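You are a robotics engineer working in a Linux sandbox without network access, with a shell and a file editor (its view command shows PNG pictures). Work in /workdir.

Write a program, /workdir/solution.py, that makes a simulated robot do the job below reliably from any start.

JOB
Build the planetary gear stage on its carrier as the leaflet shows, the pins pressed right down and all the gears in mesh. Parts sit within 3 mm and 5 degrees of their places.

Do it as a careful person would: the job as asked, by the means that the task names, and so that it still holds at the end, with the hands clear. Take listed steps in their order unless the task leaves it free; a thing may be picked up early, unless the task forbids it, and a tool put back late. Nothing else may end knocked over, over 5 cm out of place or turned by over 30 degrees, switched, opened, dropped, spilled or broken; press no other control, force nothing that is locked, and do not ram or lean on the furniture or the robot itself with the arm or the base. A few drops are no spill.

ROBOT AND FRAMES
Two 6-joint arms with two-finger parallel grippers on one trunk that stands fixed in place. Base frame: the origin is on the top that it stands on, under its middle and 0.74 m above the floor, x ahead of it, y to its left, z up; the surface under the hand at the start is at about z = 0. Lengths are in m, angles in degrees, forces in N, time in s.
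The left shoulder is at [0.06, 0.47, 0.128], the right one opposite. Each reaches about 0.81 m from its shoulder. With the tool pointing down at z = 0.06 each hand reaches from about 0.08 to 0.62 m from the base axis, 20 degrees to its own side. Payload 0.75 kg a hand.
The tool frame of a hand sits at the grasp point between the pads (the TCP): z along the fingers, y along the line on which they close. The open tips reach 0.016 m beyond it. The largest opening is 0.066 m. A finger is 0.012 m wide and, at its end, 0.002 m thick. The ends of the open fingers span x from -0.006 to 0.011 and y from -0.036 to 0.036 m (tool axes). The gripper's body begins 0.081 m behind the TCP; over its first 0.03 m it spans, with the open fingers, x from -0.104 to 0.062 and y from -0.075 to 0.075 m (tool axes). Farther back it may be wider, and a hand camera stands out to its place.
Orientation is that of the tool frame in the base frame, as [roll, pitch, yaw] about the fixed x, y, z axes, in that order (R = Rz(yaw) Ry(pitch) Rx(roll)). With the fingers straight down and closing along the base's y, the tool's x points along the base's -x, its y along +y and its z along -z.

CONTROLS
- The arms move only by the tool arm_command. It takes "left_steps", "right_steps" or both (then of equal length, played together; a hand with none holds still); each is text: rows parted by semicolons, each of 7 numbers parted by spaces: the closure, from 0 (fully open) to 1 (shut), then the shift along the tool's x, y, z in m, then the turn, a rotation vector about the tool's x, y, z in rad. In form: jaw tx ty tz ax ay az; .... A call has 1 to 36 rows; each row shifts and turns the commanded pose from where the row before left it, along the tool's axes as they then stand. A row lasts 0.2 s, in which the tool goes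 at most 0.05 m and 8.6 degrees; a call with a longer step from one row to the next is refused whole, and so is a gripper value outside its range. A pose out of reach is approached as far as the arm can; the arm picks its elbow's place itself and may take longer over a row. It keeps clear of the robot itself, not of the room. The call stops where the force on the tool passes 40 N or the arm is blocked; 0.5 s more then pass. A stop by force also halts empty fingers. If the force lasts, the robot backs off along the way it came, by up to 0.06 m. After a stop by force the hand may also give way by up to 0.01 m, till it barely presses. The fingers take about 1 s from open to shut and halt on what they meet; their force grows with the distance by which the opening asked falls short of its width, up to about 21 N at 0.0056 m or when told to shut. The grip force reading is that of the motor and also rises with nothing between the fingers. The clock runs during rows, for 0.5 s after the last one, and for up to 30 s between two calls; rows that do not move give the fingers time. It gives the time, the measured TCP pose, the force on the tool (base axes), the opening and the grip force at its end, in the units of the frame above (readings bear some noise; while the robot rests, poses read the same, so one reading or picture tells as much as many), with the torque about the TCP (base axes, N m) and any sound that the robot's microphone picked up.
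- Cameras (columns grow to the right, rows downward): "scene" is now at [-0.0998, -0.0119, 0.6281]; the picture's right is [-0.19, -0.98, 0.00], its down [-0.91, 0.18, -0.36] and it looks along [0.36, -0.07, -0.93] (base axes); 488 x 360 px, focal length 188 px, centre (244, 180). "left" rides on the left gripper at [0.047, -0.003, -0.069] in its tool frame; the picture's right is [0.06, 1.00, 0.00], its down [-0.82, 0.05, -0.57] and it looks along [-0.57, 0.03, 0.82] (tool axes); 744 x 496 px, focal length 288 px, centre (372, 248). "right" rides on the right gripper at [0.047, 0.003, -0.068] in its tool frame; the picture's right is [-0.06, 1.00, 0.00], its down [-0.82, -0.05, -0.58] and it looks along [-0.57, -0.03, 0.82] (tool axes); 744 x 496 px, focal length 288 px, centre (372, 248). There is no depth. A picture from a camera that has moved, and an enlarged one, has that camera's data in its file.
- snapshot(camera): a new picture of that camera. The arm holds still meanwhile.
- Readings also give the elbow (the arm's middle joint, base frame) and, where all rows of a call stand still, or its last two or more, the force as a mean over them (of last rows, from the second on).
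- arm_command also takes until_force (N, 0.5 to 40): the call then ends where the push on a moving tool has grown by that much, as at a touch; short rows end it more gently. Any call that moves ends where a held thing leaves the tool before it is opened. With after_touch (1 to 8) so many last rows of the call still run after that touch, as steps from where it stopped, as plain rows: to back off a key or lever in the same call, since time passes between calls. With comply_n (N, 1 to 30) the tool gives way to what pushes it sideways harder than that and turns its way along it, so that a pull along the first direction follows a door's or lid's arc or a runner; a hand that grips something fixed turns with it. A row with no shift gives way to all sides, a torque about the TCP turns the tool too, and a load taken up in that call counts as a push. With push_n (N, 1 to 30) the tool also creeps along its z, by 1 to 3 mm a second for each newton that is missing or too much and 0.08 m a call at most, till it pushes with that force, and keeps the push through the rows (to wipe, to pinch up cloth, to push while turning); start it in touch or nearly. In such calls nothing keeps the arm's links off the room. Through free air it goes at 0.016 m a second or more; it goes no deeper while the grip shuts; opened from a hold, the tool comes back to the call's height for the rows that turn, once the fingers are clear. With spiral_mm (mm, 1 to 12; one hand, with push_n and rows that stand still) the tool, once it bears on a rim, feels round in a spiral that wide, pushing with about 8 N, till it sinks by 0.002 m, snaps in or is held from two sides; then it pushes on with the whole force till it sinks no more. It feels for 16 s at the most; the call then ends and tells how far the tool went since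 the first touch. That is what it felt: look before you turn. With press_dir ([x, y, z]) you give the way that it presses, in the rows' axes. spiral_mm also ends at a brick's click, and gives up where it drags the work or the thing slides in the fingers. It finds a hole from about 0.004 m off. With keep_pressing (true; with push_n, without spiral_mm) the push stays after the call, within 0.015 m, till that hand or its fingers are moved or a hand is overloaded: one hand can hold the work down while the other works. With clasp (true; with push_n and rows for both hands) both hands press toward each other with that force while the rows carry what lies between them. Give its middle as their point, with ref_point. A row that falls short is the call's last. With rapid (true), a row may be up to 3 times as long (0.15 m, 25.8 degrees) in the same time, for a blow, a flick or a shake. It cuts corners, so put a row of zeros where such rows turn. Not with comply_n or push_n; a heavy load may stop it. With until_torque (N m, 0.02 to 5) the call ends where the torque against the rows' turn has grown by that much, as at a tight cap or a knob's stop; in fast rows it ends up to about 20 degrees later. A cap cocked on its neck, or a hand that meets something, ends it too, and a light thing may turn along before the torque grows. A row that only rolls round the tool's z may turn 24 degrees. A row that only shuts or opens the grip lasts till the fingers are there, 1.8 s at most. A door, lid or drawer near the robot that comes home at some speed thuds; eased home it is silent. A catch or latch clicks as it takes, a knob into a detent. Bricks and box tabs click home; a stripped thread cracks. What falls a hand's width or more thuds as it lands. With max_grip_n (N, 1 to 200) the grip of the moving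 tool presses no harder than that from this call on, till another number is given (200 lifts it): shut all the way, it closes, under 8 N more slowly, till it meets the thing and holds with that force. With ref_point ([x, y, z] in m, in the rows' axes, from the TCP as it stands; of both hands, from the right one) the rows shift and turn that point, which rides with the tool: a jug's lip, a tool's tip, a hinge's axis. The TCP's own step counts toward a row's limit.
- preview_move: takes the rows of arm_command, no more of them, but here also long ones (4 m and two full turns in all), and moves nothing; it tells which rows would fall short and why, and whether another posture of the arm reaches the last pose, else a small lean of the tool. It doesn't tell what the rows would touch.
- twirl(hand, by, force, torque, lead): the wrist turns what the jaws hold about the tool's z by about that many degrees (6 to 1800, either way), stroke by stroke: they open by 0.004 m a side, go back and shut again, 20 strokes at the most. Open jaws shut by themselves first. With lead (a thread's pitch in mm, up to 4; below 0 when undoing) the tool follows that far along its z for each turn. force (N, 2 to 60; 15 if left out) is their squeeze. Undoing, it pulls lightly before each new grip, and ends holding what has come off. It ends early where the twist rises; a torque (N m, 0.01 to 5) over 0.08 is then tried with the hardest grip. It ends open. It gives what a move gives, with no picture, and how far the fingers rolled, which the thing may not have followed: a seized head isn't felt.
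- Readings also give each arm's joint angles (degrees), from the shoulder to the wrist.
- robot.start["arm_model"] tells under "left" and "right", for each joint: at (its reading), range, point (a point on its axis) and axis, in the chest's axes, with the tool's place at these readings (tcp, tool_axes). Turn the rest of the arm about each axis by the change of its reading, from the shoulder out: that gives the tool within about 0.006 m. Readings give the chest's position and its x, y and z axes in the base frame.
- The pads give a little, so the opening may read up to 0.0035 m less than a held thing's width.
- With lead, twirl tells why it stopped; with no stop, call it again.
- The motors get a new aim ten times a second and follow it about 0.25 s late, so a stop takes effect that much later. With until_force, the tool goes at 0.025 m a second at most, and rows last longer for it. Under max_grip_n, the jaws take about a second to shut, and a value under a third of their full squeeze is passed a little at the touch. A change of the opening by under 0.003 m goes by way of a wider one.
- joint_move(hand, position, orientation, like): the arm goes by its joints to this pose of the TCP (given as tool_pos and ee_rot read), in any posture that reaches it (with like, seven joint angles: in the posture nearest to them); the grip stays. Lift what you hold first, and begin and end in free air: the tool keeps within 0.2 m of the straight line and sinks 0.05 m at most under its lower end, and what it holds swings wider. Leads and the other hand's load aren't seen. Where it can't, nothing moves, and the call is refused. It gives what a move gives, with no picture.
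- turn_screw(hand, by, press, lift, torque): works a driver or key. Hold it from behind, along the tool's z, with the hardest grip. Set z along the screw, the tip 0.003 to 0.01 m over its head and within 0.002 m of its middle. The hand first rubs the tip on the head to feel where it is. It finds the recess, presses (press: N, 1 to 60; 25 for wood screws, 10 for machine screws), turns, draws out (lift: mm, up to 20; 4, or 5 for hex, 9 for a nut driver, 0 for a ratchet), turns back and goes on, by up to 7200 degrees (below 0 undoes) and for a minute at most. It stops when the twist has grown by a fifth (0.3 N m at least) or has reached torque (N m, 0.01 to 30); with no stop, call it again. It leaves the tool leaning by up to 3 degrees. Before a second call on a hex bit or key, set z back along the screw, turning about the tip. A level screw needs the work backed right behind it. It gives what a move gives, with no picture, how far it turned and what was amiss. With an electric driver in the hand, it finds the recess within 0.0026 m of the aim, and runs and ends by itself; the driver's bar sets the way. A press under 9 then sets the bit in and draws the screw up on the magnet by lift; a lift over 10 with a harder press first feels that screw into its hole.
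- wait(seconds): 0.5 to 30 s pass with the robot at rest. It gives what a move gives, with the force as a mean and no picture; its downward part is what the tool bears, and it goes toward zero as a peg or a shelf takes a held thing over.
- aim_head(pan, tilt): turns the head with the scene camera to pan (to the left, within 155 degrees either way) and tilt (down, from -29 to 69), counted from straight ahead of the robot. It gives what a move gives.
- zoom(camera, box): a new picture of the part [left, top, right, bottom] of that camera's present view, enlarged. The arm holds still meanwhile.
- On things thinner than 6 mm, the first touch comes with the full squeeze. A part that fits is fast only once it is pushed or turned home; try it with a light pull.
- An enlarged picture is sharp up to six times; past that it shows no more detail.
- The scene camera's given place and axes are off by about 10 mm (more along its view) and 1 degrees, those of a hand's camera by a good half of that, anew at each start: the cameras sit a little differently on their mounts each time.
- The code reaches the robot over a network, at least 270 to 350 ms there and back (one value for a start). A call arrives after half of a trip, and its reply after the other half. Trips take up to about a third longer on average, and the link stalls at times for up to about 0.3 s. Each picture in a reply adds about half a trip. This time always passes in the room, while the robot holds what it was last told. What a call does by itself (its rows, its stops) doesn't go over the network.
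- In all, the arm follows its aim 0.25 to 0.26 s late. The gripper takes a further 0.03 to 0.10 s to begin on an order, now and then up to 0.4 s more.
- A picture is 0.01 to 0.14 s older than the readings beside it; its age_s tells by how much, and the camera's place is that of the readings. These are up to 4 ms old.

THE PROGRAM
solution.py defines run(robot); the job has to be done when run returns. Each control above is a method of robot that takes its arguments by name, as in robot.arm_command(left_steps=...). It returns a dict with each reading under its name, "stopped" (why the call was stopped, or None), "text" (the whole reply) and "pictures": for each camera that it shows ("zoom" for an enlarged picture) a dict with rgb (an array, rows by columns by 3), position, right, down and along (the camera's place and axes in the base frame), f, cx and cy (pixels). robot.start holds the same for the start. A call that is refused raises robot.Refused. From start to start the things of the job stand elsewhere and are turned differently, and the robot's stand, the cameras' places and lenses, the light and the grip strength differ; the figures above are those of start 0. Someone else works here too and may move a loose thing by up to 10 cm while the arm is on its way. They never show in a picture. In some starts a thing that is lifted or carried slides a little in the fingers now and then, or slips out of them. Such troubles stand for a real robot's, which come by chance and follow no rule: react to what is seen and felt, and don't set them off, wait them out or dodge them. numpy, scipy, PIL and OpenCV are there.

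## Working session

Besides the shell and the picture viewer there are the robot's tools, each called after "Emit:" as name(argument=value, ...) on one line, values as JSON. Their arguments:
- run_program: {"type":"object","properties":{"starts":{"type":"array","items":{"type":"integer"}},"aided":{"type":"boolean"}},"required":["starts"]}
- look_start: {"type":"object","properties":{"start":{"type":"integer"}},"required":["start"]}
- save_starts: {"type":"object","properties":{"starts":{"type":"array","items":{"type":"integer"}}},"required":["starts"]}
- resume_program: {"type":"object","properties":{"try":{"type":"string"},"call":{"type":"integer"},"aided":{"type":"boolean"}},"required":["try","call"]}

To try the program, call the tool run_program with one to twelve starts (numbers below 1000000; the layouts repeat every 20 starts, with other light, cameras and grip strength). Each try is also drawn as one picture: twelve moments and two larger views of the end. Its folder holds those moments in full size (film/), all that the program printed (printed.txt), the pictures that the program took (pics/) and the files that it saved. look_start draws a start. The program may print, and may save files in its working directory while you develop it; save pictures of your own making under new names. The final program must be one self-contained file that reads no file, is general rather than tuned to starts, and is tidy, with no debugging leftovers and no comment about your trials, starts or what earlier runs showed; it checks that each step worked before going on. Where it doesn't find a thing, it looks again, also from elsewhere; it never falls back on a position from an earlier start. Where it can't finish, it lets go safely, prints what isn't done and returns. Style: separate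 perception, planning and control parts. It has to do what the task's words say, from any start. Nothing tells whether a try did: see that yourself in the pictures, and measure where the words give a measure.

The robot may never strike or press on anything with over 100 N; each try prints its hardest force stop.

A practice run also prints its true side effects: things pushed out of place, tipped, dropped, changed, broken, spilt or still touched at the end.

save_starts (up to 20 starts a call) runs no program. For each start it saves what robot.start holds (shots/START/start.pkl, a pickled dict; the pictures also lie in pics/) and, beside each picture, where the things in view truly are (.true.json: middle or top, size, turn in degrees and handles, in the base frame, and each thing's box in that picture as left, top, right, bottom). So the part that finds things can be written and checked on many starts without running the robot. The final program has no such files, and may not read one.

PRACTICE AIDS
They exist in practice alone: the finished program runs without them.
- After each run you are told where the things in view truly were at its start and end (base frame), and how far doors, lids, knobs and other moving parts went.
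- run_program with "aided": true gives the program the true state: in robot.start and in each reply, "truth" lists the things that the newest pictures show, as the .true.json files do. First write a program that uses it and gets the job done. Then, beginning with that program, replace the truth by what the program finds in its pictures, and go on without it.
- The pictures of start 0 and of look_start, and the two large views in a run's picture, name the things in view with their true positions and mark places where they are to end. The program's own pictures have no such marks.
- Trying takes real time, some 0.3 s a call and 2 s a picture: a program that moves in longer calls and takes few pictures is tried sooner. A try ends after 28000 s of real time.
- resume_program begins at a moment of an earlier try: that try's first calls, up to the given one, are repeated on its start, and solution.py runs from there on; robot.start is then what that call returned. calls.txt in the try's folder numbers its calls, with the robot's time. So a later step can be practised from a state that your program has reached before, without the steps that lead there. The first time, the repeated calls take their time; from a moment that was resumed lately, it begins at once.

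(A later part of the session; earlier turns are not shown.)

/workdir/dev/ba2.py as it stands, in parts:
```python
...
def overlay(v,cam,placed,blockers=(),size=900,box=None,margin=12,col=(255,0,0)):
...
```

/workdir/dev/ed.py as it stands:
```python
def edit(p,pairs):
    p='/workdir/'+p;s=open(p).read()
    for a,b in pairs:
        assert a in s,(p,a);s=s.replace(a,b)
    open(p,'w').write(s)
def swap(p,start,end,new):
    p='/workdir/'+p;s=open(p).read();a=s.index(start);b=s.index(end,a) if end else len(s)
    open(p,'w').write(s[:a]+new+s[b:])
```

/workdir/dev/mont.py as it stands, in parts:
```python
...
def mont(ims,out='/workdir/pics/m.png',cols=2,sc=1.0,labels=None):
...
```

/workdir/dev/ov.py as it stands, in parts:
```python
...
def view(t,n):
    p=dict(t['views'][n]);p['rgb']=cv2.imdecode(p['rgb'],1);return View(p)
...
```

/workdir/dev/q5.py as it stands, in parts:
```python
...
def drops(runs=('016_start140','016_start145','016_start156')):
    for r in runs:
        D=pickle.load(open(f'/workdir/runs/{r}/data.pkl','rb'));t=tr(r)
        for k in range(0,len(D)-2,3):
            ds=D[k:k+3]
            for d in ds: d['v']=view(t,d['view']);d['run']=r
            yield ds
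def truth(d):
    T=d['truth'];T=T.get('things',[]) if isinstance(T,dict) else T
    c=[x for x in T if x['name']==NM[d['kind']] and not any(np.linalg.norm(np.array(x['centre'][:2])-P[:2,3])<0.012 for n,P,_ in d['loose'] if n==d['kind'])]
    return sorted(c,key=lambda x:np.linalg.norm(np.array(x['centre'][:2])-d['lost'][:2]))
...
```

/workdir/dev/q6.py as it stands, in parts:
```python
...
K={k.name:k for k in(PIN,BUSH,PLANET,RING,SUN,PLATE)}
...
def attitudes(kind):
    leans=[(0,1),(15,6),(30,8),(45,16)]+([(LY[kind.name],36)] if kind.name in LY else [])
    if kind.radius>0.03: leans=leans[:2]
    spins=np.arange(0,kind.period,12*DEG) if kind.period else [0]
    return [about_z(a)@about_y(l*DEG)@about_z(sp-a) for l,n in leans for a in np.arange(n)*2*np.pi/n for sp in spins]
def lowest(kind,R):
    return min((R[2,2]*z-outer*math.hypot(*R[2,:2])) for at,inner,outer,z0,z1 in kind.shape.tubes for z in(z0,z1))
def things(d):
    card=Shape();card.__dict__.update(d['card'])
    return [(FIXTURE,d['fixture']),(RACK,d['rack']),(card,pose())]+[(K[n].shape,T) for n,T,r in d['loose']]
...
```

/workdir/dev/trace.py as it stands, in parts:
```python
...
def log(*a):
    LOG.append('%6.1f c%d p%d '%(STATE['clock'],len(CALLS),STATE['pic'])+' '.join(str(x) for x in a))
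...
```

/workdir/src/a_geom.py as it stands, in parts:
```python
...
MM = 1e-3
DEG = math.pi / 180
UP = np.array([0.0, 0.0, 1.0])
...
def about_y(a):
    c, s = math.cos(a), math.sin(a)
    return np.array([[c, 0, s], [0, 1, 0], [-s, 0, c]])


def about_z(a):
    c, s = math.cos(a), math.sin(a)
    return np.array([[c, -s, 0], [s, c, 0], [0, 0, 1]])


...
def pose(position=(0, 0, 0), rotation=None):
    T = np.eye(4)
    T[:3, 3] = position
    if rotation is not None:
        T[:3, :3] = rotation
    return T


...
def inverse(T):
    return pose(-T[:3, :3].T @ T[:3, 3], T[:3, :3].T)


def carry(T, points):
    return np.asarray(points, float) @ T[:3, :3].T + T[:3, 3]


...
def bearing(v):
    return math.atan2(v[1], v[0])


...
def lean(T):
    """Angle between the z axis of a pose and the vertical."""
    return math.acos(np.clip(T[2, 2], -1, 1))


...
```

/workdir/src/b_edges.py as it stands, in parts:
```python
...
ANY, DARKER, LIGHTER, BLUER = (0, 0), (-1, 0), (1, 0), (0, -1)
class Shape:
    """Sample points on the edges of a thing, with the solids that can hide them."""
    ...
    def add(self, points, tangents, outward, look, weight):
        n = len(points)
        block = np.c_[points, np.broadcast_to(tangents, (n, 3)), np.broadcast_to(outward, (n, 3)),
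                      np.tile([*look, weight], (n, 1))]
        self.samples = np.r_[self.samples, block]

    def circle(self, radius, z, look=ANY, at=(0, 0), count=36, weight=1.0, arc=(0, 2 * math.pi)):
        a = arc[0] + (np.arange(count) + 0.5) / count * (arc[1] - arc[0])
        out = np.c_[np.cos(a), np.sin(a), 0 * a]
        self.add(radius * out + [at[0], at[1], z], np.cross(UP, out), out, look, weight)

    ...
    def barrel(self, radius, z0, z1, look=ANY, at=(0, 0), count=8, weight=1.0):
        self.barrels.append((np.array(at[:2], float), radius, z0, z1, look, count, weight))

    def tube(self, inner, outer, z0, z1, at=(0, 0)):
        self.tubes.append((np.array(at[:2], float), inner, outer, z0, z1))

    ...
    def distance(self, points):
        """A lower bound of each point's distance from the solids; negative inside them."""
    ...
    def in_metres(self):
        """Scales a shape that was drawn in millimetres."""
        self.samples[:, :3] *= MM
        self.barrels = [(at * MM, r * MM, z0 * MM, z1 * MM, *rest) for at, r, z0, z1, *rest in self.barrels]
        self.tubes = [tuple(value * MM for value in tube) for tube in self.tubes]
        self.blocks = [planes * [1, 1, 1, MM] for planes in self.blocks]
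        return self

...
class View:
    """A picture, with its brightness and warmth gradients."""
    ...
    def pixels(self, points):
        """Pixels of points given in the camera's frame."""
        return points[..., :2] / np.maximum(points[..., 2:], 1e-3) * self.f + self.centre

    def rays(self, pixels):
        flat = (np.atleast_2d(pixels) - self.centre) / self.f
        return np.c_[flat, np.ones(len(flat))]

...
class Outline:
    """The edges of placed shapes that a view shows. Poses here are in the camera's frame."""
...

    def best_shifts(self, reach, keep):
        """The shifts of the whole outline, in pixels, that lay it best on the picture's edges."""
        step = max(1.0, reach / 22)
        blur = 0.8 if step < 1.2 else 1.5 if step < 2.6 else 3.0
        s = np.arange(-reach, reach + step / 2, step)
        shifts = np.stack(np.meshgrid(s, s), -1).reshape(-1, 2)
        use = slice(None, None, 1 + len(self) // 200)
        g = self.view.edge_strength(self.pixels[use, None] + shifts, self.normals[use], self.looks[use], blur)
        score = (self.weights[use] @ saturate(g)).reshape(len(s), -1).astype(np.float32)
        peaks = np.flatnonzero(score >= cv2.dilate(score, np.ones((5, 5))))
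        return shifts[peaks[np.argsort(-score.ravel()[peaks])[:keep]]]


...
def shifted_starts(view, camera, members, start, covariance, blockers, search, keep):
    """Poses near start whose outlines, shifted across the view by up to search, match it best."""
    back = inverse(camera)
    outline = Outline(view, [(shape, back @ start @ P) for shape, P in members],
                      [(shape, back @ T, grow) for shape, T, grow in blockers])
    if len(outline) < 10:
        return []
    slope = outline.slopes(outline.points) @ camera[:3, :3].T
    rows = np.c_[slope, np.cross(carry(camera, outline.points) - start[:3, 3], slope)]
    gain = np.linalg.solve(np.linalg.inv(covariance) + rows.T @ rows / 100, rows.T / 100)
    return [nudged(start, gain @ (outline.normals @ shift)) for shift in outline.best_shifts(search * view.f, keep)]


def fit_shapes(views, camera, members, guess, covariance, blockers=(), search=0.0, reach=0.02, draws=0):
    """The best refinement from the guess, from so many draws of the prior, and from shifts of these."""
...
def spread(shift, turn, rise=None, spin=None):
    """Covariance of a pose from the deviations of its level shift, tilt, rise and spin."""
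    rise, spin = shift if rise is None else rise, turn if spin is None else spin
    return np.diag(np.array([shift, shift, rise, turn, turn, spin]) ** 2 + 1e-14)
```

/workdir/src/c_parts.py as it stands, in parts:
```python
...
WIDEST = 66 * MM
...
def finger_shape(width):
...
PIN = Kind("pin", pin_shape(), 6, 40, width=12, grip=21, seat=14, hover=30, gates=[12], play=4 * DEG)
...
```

View /workdir/pics/m.png

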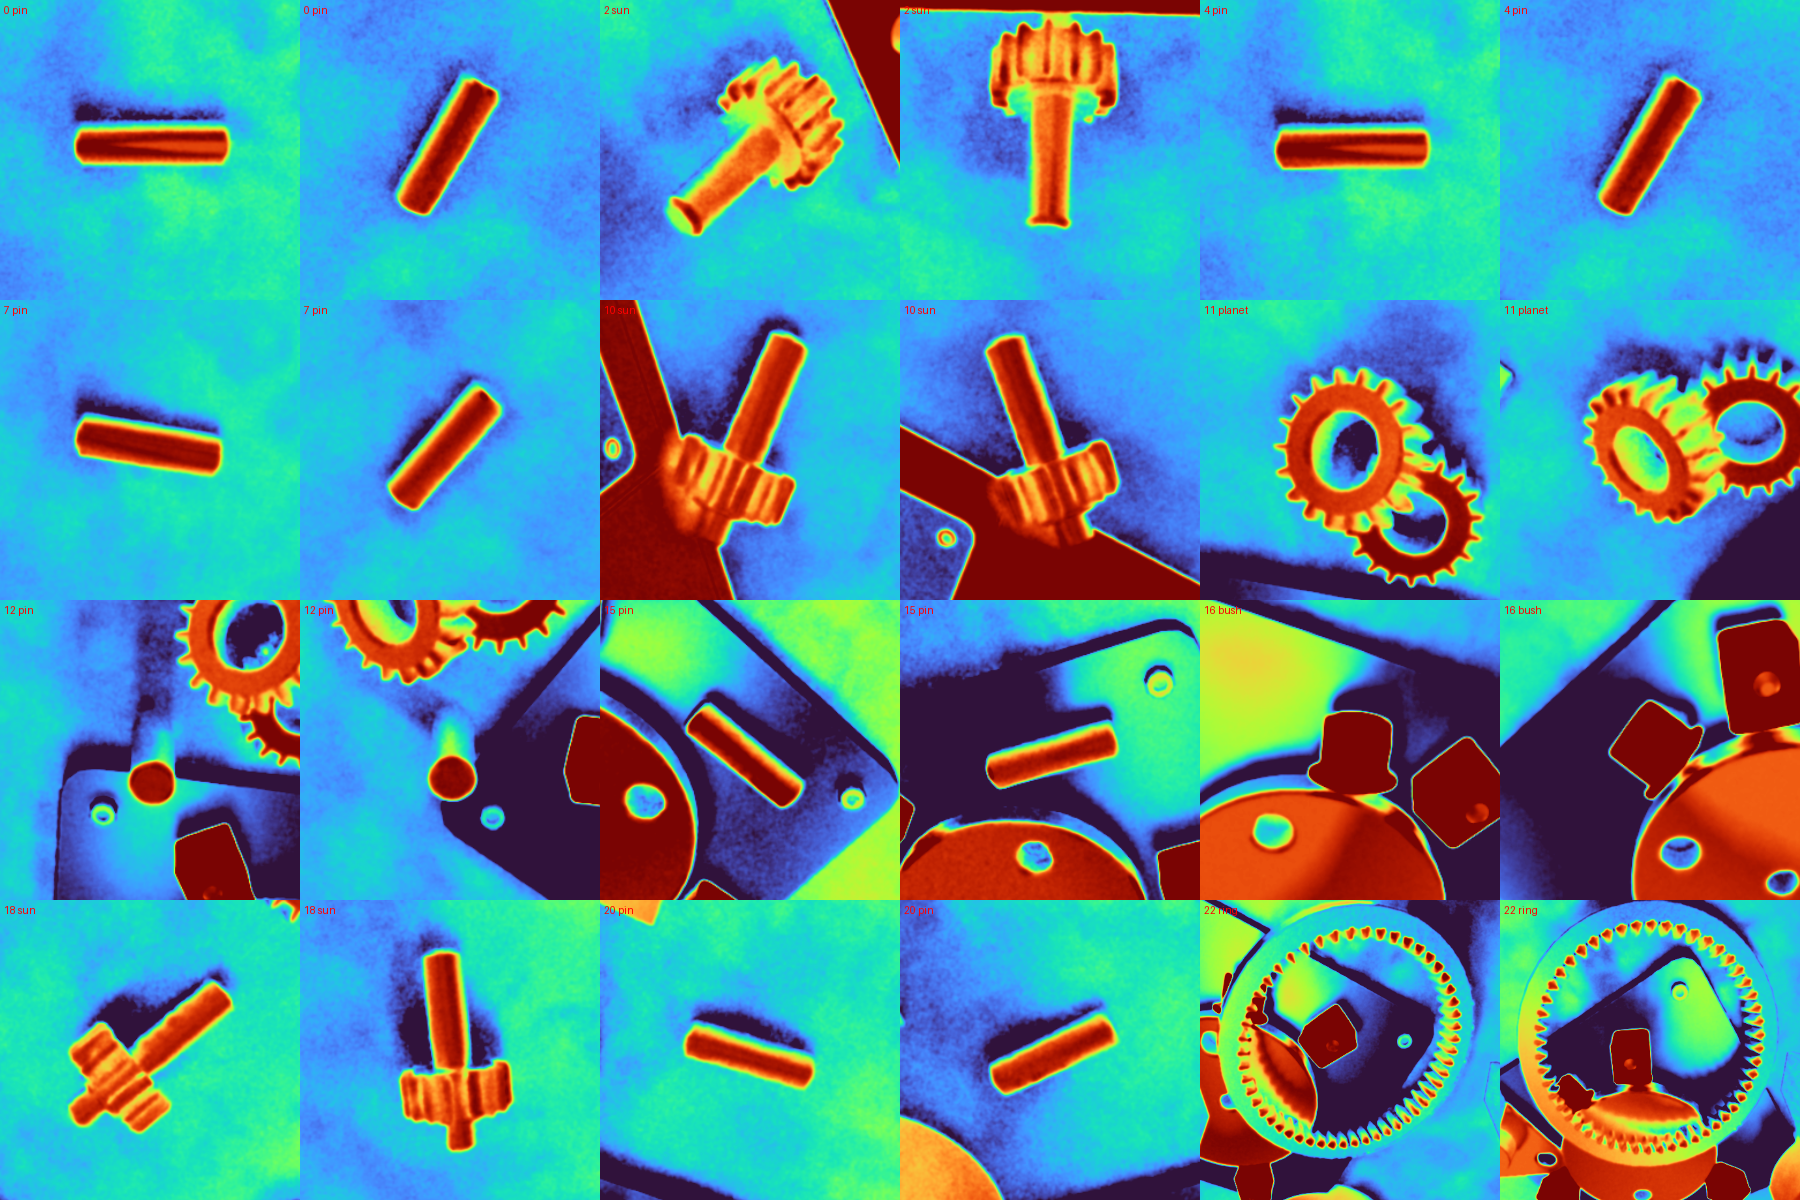

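```bash
cd /workdir/dev; cat > /tmp/e.py <<'EOF'
from ed import *
edit('src/b_edges.py',[
("""    def circle(self, radius, z, look=ANY, at=(0, 0), count=36, weight=1.0, arc=(0, 2 * math.pi)):
        a = arc[0] + (np.arange(count) + 0.5) / count * (arc[1] - arc[0])
        out = np.c_[np.cos(a), np.sin(a), 0 * a]
        self.add(radius * out + [at[0], at[1], z], np.cross(UP, out), out, look, weight)""",
"""    def circle(self, radius, z, look=ANY, at=(0, 0), count=36, weight=1.0, arc=(0, 2 * math.pi), facing=0.0):
        a = arc[0] + (np.arange(count) + 0.5) / count * (arc[1] - arc[0])
        out = np.c_[np.cos(a), np.sin(a), 0 * a]
        self.add(radius * out + [at[0], at[1], z], np.cross(UP, out), out + facing * UP, look, weight)"""),
("""    def best_shifts(self, reach, keep):
        \"\"\"The shifts of the whole outline, in pixels, that lay it best on the picture's edges.\"\"\"
        step = max(1.0, reach / 22)
""","""    def best_shifts(self, reach, keep, steps=22):
        \"\"\"The shifts of the whole outline, in pixels, that lay it best on the picture's edges, and how well.\"\"\"
        step = max(1.0, reach / steps)
"""),
("use = slice(None, None, 1 + len(self) // 200)","use = slice(None, None, 1 + len(self) // (9 * steps))"),
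("""        return shifts[peaks[np.argsort(-score.ravel()[peaks])[:keep]]]""",
"""        peaks = peaks[np.argsort(-score.ravel()[peaks])[:keep]]
        return shifts[peaks], score.ravel()[peaks] / self.weights[use].sum()"""),
("for shift in outline.best_shifts(search * view.f, keep)]","for shift in outline.best_shifts(search * view.f, keep)[0]]"),
])
EOF
PYTHONPATH=. python3 /tmp/e.py
cat > q8.py <<'EOF'
from q6 import *
def lying_pin(r=4.7):
    s = Shape()
    s.barrel(r, 2, 38, BLUER, count=16)
    s.circle(4.9, 40, count=16)
    s.circle(6, 38.6, count=16)
    s.circle(6, 0.7, count=16)
    s.circle(4.6, 39.8, BLUER, count=16, facing=3)
    s.circle(4.6, 0.2, BLUER, count=16, facing=-3)
    s.tube(0, r, 0.5, 39.3)
    return s.in_metres()
def lying_sun(r=4.7):
    s = Shape()
    s.barrel(r, 28, 58, BLUER, count=16)
    s.barrel(15.7, 14, 24, BLUER, count=6)
    s.barrel(4, 1.5, 11, BLUER, count=5)
    s.circle(4.55, 60, count=16)
    s.circle(6, 58.3, count=16)
    s.circle(4.5, 59.8, BLUER, count=16, facing=3)
    s.circle(4, 0.2, BLUER, count=12, facing=-3)
    s.circle(12.4, 26, count=36)
    s.circle(12.4, 12, count=36)
    s.tube(0, r, 26, 59.3)
    s.tube(0, 12.4, 12, 26)
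    s.tube(0, 15.5, 14, 24)
    s.tube(0, 4, 0.5, 12)
    return s.in_metres()
def lying_bush():
    s = Shape()
    s.barrel(9, 3, 15.5, BLUER, count=10)
    s.circle(8.5, 16.4, BLUER, count=28, facing=3)
    s.circle(11.8, 0.1, BLUER, count=40, facing=-3)
    s.circle(12, 1.6, count=40)
    s.circle(6.2, 0, count=16)
    s.circle(6.65, 16.5, count=16)
    s.tube(6.1, 9, 0, 15.8)
    s.tube(6.1, 12, 0, 1.6)
    return s.in_metres()
LIE={'pin':lying_pin(),'sun':lying_sun(),'bush':lying_bush()}
def shape_for(kind,T): return LIE[kind.name] if kind.name in LIE and lean(T)>35*DEG else kind.shape
def seek(d,spot,tile=0.04,n=1,keep=16):
    kind=K[d['kind']];v=d['v'];cam=d['camera'];back=inverse(cam);th=things(d)
    hiding=[(finger_shape(WIDEST),d['hand'],1*MM)]+[(s,T,-3*MM) for s,T in th]
    C=[];mid=UP*kind.height/2;M=pose(mid)
    same=[carry(T,mid) for nm,T,r in d['loose'] if nm==kind.name]
    def free(T):
        c=T[:3,3]
        return all(np.linalg.norm(c-s)>kind.radius for s in same) and (kind.wall or min(s.distance(carry(inverse(P),[c]))[0] for s,P in th)>0)
    for dx,dy in itertools.product(np.arange(-n,n+1)*tile,repeat=2):
        at=spot*[1,1,0]+[dx,dy,0]
        col=at+np.arange(0,0.06,0.012)[:,None]*UP
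        near=np.min([s.distance(carry(inverse(T),col-UP*0.004)) for s,T in th],0)
        hs=[0]+[z for z,g in zip(col[1:,2],near[1:]) if g<max(kind.radius*0.7,0.02)]
        for h in hs:
            for R in attitudes(kind):
                T=pose(at+UP*(h-lowest(kind,R)+(R@mid)[2]),R)
                o=Outline(v,[(shape_for(kind,T),back@T@inverse(M))])
                if len(o)<50: continue
                c=(back@T)[:3,3]
                for s,sc in zip(*o.best_shifts(0.55*tile*v.f/c[2],2,12)):
                    ray=cam[:3,:3]@v.rays(v.pixels(c)+s)[0]
                    C.append((sc,pose(cam[:3,3]+ray*(T[2,3]-cam[2,3])/ray[2],R)))
    C.sort(key=lambda c:-c[0]);fits=[];done=[]
    for sc,T in C:
        if len(fits)>=keep: break
        if sum(np.linalg.norm((T-P)[:3,3])<0.012 for P in done)>=5 or not free(T): continue
        done.append(T)
        f=fit_shapes([v],cam,[(shape_for(kind,T),inverse(M))],T,spread(4*MM,8*DEG,6*MM),hiding,reach=0.02,draws=2)
        if free(f.T) and f.count>45: fits.append((f.score,f.count,f.T,sc))
    return sorted(fits,key=lambda f:-f[0]),len(C)
if __name__=='__main__':
  ims=[];rng=np.random.default_rng(0);vi=int(sys.argv[1]);lab=[]
  DD=list(drops())
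  for k,ds in enumerate(DD):
    d=ds[vi];c=truth(ds[1])
    if not c or (len(sys.argv)>2 and d['kind'] not in sys.argv[2]): continue
    c0=np.array(c[0]['centre']);t0=time.time()
    fits,n=seek(d,c0+np.r_[rng.uniform(-.04,.04,2),0],keep=20)
    kind=K[d['kind']]
    others=[np.array(x['centre']) for x in c[1:]]
    fits=[f for f in fits if all(np.linalg.norm(f[2][:3,3]-o)>0.012 for o in others)]
    e=[np.linalg.norm(f[2][:3,3]-c0) for f in fits];good=[f for f,x in zip(fits,e) if x<0.013];bad=[f for f,x in zip(fits,e) if x>=0.013]
    if not fits: print(k,'none');continue
    f=fits[0]
    print(k,d['kind'],c[0]['tilt'],'| best %.2f n%d'%f[:2],((f[2][:3,3]-c0)*1e3).round(1),'lean %.0f'%(lean(f[2])/DEG),'| good',len(good),'%.2f'%max([g[3] for g in good]+[0]),'bad %.2f %.2f'%(max([b[0] for b in bad]+[0]),max([b[3] for b in bad]+[0])),n,'%.1fs'%(time.time()-t0),flush=True)
    ims.append(overlay(d['v'],d['camera'],[(shape_for(kind,f[2]),f[2]@pose(-UP*kind.height/2))],size=300,margin=20));lab.append(str(k))
  mont(ims,cols=6,labels=lab,out='/workdir/pics/m%d.png'%vi)
EOF
python3 q8.py 1 > a.txt & python3 q8.py 2 > b.txt; wait; cat a.txt; echo; cat b.txt
```

```text
0 pin 90 | best 0.37 n86 [ 7.6 -8.3 12.1] lean 31 | good 5 0.45 bad 0.37 0.63 1126 6.4s
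1 bush 0 | best 0.77 n164 [-0.  -0.4 -1.8] lean 0 | good 7 0.90 bad 0.43 0.76 2010 10.0s
2 sun 45 | best 0.37 n59 [-37.1  21.8  39. ] lean 37 | good 0 0.00 bad 0.37 0.48 2358 12.2s
3 planet 0 | best 0.78 n125 [-0.2 -0.4  0.2] lean 0 | good 7 0.84 bad 0.36 0.86 992 4.9s
4 pin 90 | best 0.37 n86 [-6.9 -6.9  8. ] lean 30 | good 5 0.63 bad 0.37 0.61 1176 7.3s
5 plate 0 | best 0.70 n272 [-7.5 -4.4 -2.9] lean 1 | good 13 0.83 bad 0.34 0.55 5600 30.1s
6 ring 11 | best 0.38 n205 [ 2.2 -2.9 -0.9] lean 11 | good 8 0.47 bad 0.37 0.49 630 4.7s
7 pin 90 | best 0.41 n96 [ 0.9 -0.5  0.1] lean 88 | good 6 0.62 bad 0.38 0.67 1004 5.8s
8 bush 0 | best 0.72 n164 [-1.   0.2  0.7] lean 1 | good 8 0.83 bad 0.40 0.77 3484 14.2s
9 bush 0 | best 0.72 n162 [-0.9  0.2  0.4] lean 1 | good 9 0.86 bad 0.39 0.77 2412 12.1s
10 sun 107 | best 0.33 n101 [ 7.3 -8.4 14.2] lean 12 | good 1 0.46 bad 0.33 0.50 1566 8.4s
11 planet 31 | best 0.74 n114 [-26.1  26.1  13.6] lean 60 | good 5 0.77 bad 0.74 0.84 1612 6.5s
12 pin 0 | best 0.60 n48 [-0.7  6.2  7.9] lean 27 | good 1 0.78 bad 0.49 0.77 2934 13.8s
13 plate 10 | best 0.64 n272 [-8.   0.5 -1.9] lean 12 | good 11 0.69 bad 0.43 0.58 5180 28.3s
14 ring 0 | best 0.58 n204 [ 0.  -0.  -1.9] lean 1 | good 7 0.53 bad 0.31 0.55 126 2.4s
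15 pin 90 | best 0.52 n96 [  9.9 -33.7  48. ] lean 42 | good 3 0.68 bad 0.52 0.73 4566 24.5s
16 bush 102 | best 0.56 n114 [-1.9  0.6 -4.1] lean 101 | good 11 0.75 bad 0.30 0.66 5092 24.7s
17 bush 102 | best 0.66 n126 [-1.4 -1.7 -0.5] lean 103 | good 5 0.81 bad 0.56 0.75 1070 6.6s
18 sun 107 | best 0.46 n85 [-20.4  69.9  48.4] lean 15 | good 0 0.00 bad 0.46 0.63 1728 9.1s
19 planet 0 | best 0.65 n125 [ 2.7 -2.4  3. ] lean 0 | good 6 0.87 bad 0.30 0.57 682 3.3s
20 pin 90 | best 0.55 n47 [69.8 22.7 15. ] lean 26 | good 0 0.00 bad 0.55 0.77 2388 11.4s
21 plate 0 | best 0.63 n272 [3.6 5.9 0.3] lean 0 | good 10 0.66 bad 0.23 0.50 4060 17.6s
22 ring 18 | best 0.57 n207 [-1.4 -0.2 -1.7] lean 18 | good 11 0.54 bad 0.40 0.51 630 3.0s

0 pin 90 | best 0.39 n87 [-4.7 -4.2 11.7] lean 24 | good 5 0.60 bad 0.39 0.57 1196 6.3s
1 bush 0 | best 0.77 n164 [-0.1 -1.2 -2.6] lean 0 | good 7 0.85 bad 0.46 0.77 2010 8.4s
2 sun 45 | best 0.33 n100 [-22.6  -1.1   1.4] lean 29 | good 3 0.44 bad 0.33 0.50 2412 11.9s
3 planet 0 | best 0.75 n128 [-0.1 -1.2  3.8] lean 1 | good 6 0.80 bad 0.61 0.73 930 3.9s
4 pin 90 | best 0.39 n98 [ 2.8  1.6 -8.4] lean 102 | good 5 0.53 bad 0.38 0.63 1198 5.6s
5 plate 0 | best 0.69 n272 [-8.  -4.5 -1.8] lean 1 | good 8 0.81 bad 0.37 0.63 5600 26.4s
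6 ring 11 | best 0.45 n193 [-0.5 -1.7  2.2] lean 8 | good 10 0.49 bad 0.27 0.49 630 3.8s
7 pin 90 | best 0.43 n82 [ 8.6 -6.  13.8] lean 29 | good 6 0.50 bad 0.43 0.66 1202 6.6s
8 bush 0 | best 0.72 n164 [-0.6  0.5  0. ] lean 0 | good 7 0.85 bad 0.38 0.77 3618 13.8s
9 bush 0 | best 0.72 n164 [-0.3  0.7  0.4] lean 0 | good 8 0.87 bad 0.42 0.81 2412 12.5s
10 sun 107 | best 0.37 n109 [-6.5  6.7 14.5] lean 19 | good 0 0.00 bad 0.37 0.50 1580 10.9s
11 planet 31 | best 0.69 n120 [-3.9 -0.3  5.5] lean 32 | good 2 0.68 bad 0.64 0.77 1526 8.0s
12 pin 0 | best 0.60 n84 [-25.5 -37.   22.5] lean 10 | good 1 0.67 bad 0.60 0.88 2908 16.6s
13 plate 10 | best 0.60 n272 [-8.3  0.3 -3.4] lean 10 | good 7 0.61 bad 0.18 0.57 5166 25.2s
14 ring 0 | best 0.53 n204 [ 0.1 -0.4 -2. ] lean 1 | good 8 0.46 bad 0.19 0.44 126 1.6s
15 pin 90 | best 0.55 n59 [-13.9 -28.   13.4] lean 34 | good 3 0.67 bad 0.55 0.75 4656 25.3s
16 bush 102 | best 0.65 n114 [-0.7 -0.1 -2.7] lean 102 | good 10 0.77 bad 0.32 0.59 5084 25.2s
17 bush 102 | best 0.62 n107 [-1.1 -2.5 -1.6] lean 103 | good 5 0.65 bad 0.46 0.76 1206 5.6s
18 sun 107 | best 0.47 n79 [-0.1 74.  38.3] lean 10 | good 0 0.00 bad 0.47 0.57 1820 8.2s
19 planet 0 | best 0.76 n125 [ 2.4 -1.8  1.5] lean 0 | good 7 0.85 bad 0.60 0.66 682 2.9s
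20 pin 90 | best 0.51 n67 [-48.1  35.1  22.8] lean 21 | good 1 0.64 bad 0.51 0.73 2404 11.5s
21 plate 0 | best 0.65 n272 [ 3.1  5.9 -0.3] lean 1 | good 14 0.73 bad 0.27 0.51 4060 19.0s
22 ring 18 | best 0.62 n180 [-1.1  0.1 -2.5] lean 17 | good 8 0.52 bad 0.43 0.49 630 3.7s
```

View /workdir/pics/m2.png

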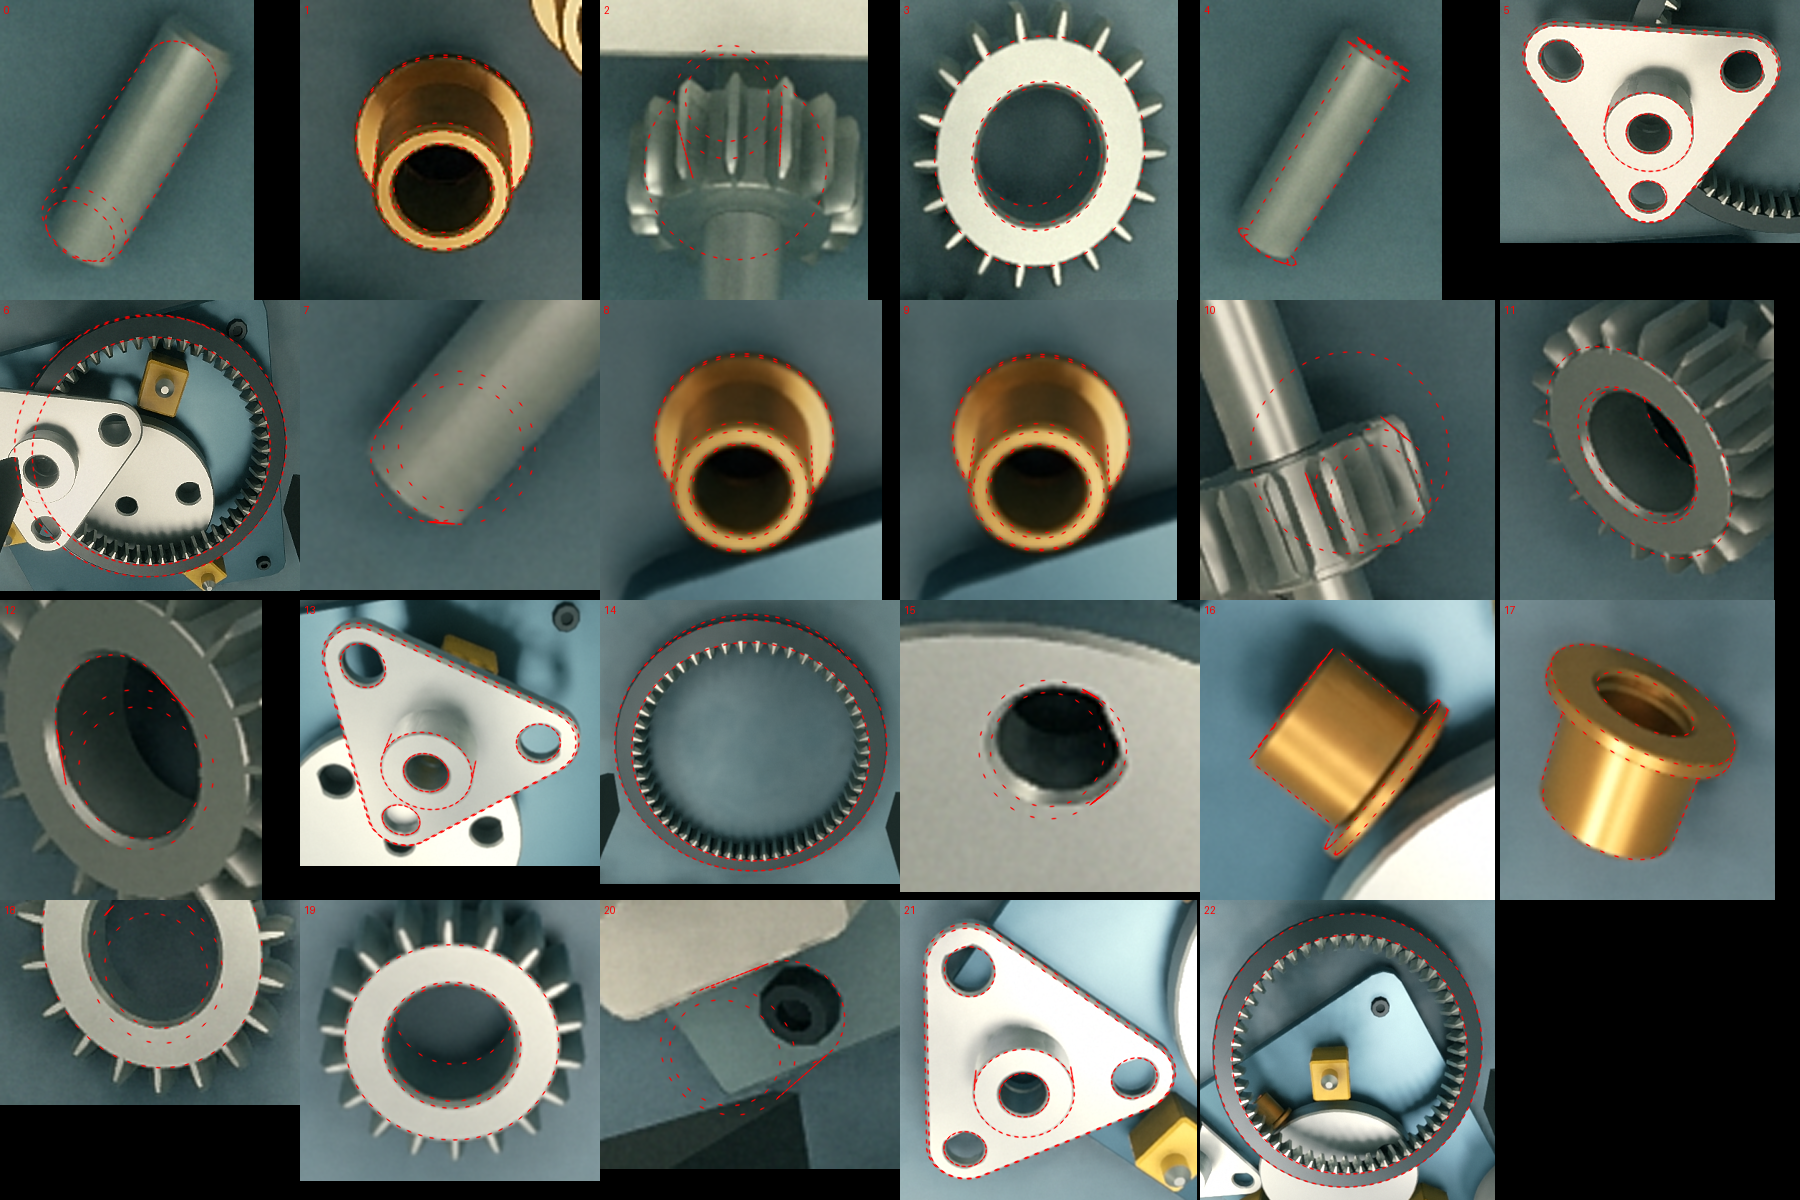

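```bash
cd /workdir/dev; cat > q9.py <<'EOF'
from q8 import *
def reduced(v,f):
    s=f/v.f;rgb=cv2.resize(v.rgb,None,fx=s,fy=s,interpolation=cv2.INTER_AREA);R=v.reported
    return View(dict(rgb=rgb,f=f,cx=(v.centre[0]+.5)*s,cy=(v.centre[1]+.5)*s,position=R[:3,3],right=R[:3,0],down=R[:3,1],along=R[:3,2]))
def lying_pin(r=4.7,e=0.4):
    s = Shape()
    s.barrel(r, 2, 38, BLUER, count=18)
    s.circle(r-.3, 40-e, BLUER, count=24, facing=3)
    s.circle(r-.3, e, BLUER, count=24, facing=-3)
    s.tube(0, r, e, 40-e)
    return s.in_metres()
def lying_sun(r=4.7,e=0.4):
    s = Shape()
    s.barrel(r, 28, 58, BLUER, count=16)
    s.barrel(15.7, 14, 24, BLUER, count=6)
    s.barrel(4, 1.5, 11, BLUER, count=5)
    s.circle(4.5, 60-e, BLUER, count=16, facing=3)
    s.circle(4, e, BLUER, count=12, facing=-3)
    s.circle(15, 25.3, BLUER, count=36, facing=3)
    s.circle(15, 12.7, BLUER, count=36, facing=-3)
    s.tube(0, r, 26, 60-e)
    s.tube(0, 15.3, 12.7, 25.3)
    s.tube(0, 4, e, 12)
    return s.in_metres()
def tile(d,kind,spot,sh,ppm,leans,size=0.025):
    cam=d['camera'];back=inverse(cam);v=reduced(d['v'],ppm*1e3*np.linalg.norm(cam[:3,3]-spot))
    C=[];mid=UP*kind.height/2;M=pose(mid)
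    for h in(0,0.012):
      for l in leans:
        for a in np.arange(0,360,10)*DEG:
            R=about_z(a)@about_y(l*DEG);T=pose(spot*[1,1,0]+UP*(h-lowest(kind,R)+(R@mid)[2]),R)
            o=Outline(v,[(sh,back@T@inverse(M))]);c=(back@T)[:3,3]
            if len(o)<20: continue
            for s,sc in zip(*o.best_shifts(size*v.f/c[2],2,12)):
                ray=cam[:3,:3]@v.rays(v.pixels(c)+s)[0]
                C.append((sc,pose(cam[:3,3]+ray*(T[2,3]-cam[2,3])/ray[2],R)))
    C.sort(key=lambda c:-c[0])
    fits=[fit_shapes([v],cam,[(sh,inverse(M))],T,spread(4*MM,5*DEG,5*MM),reach=0.02,draws=2) for sc,T in C[:8]]
    return max(fits,key=lambda f:f.score),C[0][0],v
if __name__=='__main__':
  ims=[];lab=[];rng=np.random.default_rng(0)
  for k,ds in enumerate(drops()):
    c=truth(ds[1])
    if ds[0]['kind'] not in('pin','sun') or c[0]['tilt']==0: continue
    kind=K[ds[0]['kind']];sh={'pin':lying_pin,'sun':lying_sun}[kind.name]();c0=np.array(c[0]['centre'])
    for ppm in(0.7,1.0,1.4):
      line='%d %s %d ppm%.1f'%(k,kind.name,c[0]['tilt'],ppm)
      for d in ds[1:]:
        f,sc,v=tile(d,kind,c0+np.r_[rng.uniform(-.012,.012,2),0],sh,ppm,[90] if kind is PIN else [45,107])
        line+=' | %.2f %.2f %s lean %.0f az %.0f'%(sc,f.score,((f.T[:3,3]-c0)*1e3).round(1),lean(f.T)/DEG,bearing(f.T[:3,2])/DEG)
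        if ppm==1: ims.append(overlay(d['v'],d['camera'],[(sh,f.T@pose(-UP*kind.height/2))],size=300,margin=20));lab.append(str(k))
      print(line)
  mont(ims,cols=6,labels=lab)
EOF
python3 q9.py
```

```text
0 pin 90 ppm0.7 | 0.48 0.55 [-0.5 -5.2  9.3] lean 92 az 174 | 0.52 0.63 [-0.1 -1.  -0.9] lean 87 az -5
0 pin 90 ppm1.0 | 0.47 0.54 [-0.8 -2.4  2.9] lean 89 az 177 | 0.59 0.56 [ 0.7 -1.2 -0.1] lean 84 az 177
0 pin 90 ppm1.4 | 0.49 0.50 [-0.4 -1.9  2.6] lean 91 az 175 | 0.59 0.48 [ 0.9 -0.7 -0.8] lean 85 az 177
2 sun 45 ppm0.7 | 0.40 0.39 [-1.8 -2.8 11.2] lean 42 az -2 | 0.41 0.40 [-10.8   0.2   6. ] lean 44 az -2
2 sun 45 ppm1.0 | 0.37 0.35 [-2.5 -2.1  8.4] lean 40 az -4 | 0.38 0.37 [-11.5   0.2   6.9] lean 43 az -1
2 sun 45 ppm1.4 | 0.40 0.30 [-1.5  0.3  2.3] lean 46 az -1 | 0.37 0.33 [-12.9   0.1   9.9] lean 41 az -2
4 pin 90 ppm0.7 | 0.50 0.54 [-0.6 -4.2  9.2] lean 88 az -6 | 0.61 0.62 [ 0.7 -0.4 -1.5] lean 86 az 177
4 pin 90 ppm1.0 | 0.50 0.58 [-0.6 -2.   3.7] lean 92 az 175 | 0.59 0.55 [-2.3 -1.1  3.1] lean 90 az 175
4 pin 90 ppm1.4 | 0.48 0.54 [-0.6 -1.1  2.2] lean 91 az 176 | 0.59 0.49 [-5.4 -2.4 10.7] lean 84 az 177
7 pin 90 ppm0.7 | 0.50 0.55 [ 0.1 -5.4  9.9] lean 93 az -7 | 0.62 0.61 [ 1.4 -1.5 -1. ] lean 88 az 172
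7 pin 90 ppm1.0 | 0.52 0.55 [ 0.2 -3.1  4.9] lean 93 az -6 | 0.61 0.52 [ 1.5 -1.7 -0.9] lean 95 az -9
7 pin 90 ppm1.4 | 0.50 0.47 [ 0.1 -3.2  5.5] lean 97 az -5 | 0.60 0.45 [-5.8 -4.1 14.2] lean 98 az -6
10 sun 107 ppm0.7 | 0.34 0.38 [-0.9 -3.4  3.5] lean 108 az -137 | 0.37 0.37 [-2.3 -2.3  4.4] lean 108 az -134
10 sun 107 ppm1.0 | 0.36 0.36 [-3.9 -9.5 16.6] lean 110 az -138 | 0.38 0.34 [-8.4 -5.6 17.3] lean 110 az -137
10 sun 107 ppm1.4 | 0.34 0.31 [-3.7 -9.  15.6] lean 110 az -137 | 0.36 0.30 [-8.6 -5.7 18.1] lean 110 az -137
15 pin 90 ppm0.7 | 0.61 0.64 [-0.4 -1.5  3. ] lean 86 az 0 | 0.59 0.60 [ 0.7 -0.   3.4] lean 93 az -3
15 pin 90 ppm1.0 | 0.61 0.60 [ 0.3 -2.7  0.6] lean 84 az 4 | 0.58 0.56 [ 0.7 -0.   3.3] lean 91 az -1
15 pin 90 ppm1.4 | 0.60 0.53 [ 0.6 -3.5 -0.3] lean 97 az -178 | 0.56 0.48 [ 0.3 -1.2  2.2] lean 93 az -0
18 sun 107 ppm0.7 | 0.43 0.47 [-0.2 -0.3  3.6] lean 106 az 83 | 0.44 0.49 [0.3 0.3 3.2] lean 110 az 83
18 sun 107 ppm1.0 | 0.40 0.44 [-1.6  1.9  7.8] lean 107 az 83 | 0.44 0.43 [0.1 0.2 2.7] lean 106 az 82
18 sun 107 ppm1.4 | 0.43 0.40 [-3.5  4.4 13.6] lean 107 az 82 | 0.40 0.38 [ 2.1  5.7 13. ] lean 110 az 83
20 pin 90 ppm0.7 | 0.43 0.49 [-0.2 -2.2  0.1] lean 92 az 4 | 0.51 0.58 [ 0.8 -0.8  1.5] lean 93 az 3
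20 pin 90 ppm1.0 | 0.46 0.48 [-0.1 -0.6  2.9] lean 89 az 6 | 0.51 0.56 [ 0.4 -1.2  0.2] lean 94 az 3
20 pin 90 ppm1.4 | 0.43 0.44 [ 0.  -0.8  2.6] lean 91 az 5 | 0.48 0.51 [ 0.  -1.6 -1.3] lean 85 az -178
```

View /workdir/pics/m.png

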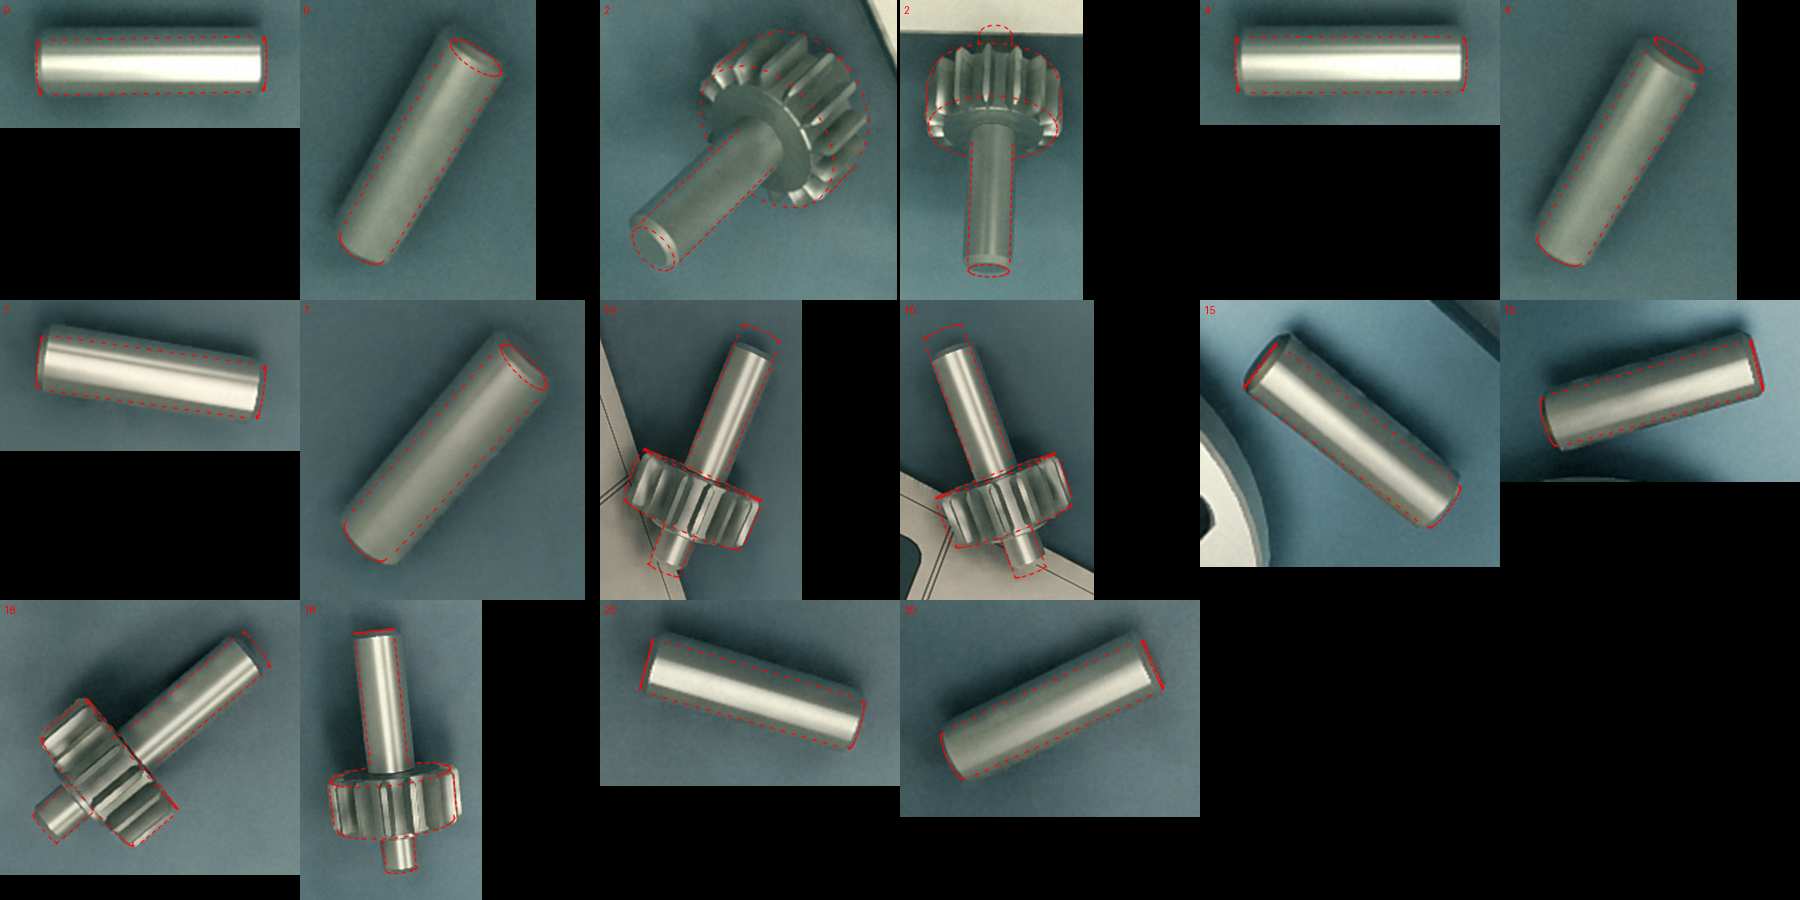

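```bash
cd /workdir/dev; cat > q7.py <<'EOF'
from q5 import *
ims=[];lab=[]
for k,ds in enumerate(drops()):
    if k not in(0,7,15,20): continue
    for d in ds[1:]:
        c=truth(ds[1]);p=d['v'].pixels(carry(inverse(d['camera']),c[0]['centre']));s=85
        M=np.array([[230/s,0,230-p[0]*230/s],[0,230/s,230-p[1]*230/s]])
        im=cv2.warpAffine(d['v'].rgb,M,(460,460),flags=cv2.INTER_CUBIC).astype(float)
        im=np.log(im+20);lo,hi=np.percentile(im,[0.3,97]);ims.append(np.clip((im-lo)/(hi-lo)*255,0,255).astype(np.uint8));lab.append('%d %s'%(k,d['kind']))
mont(ims,cols=4,labels=lab)
EOF
python3 q7.py
```

```text
(no output)
```

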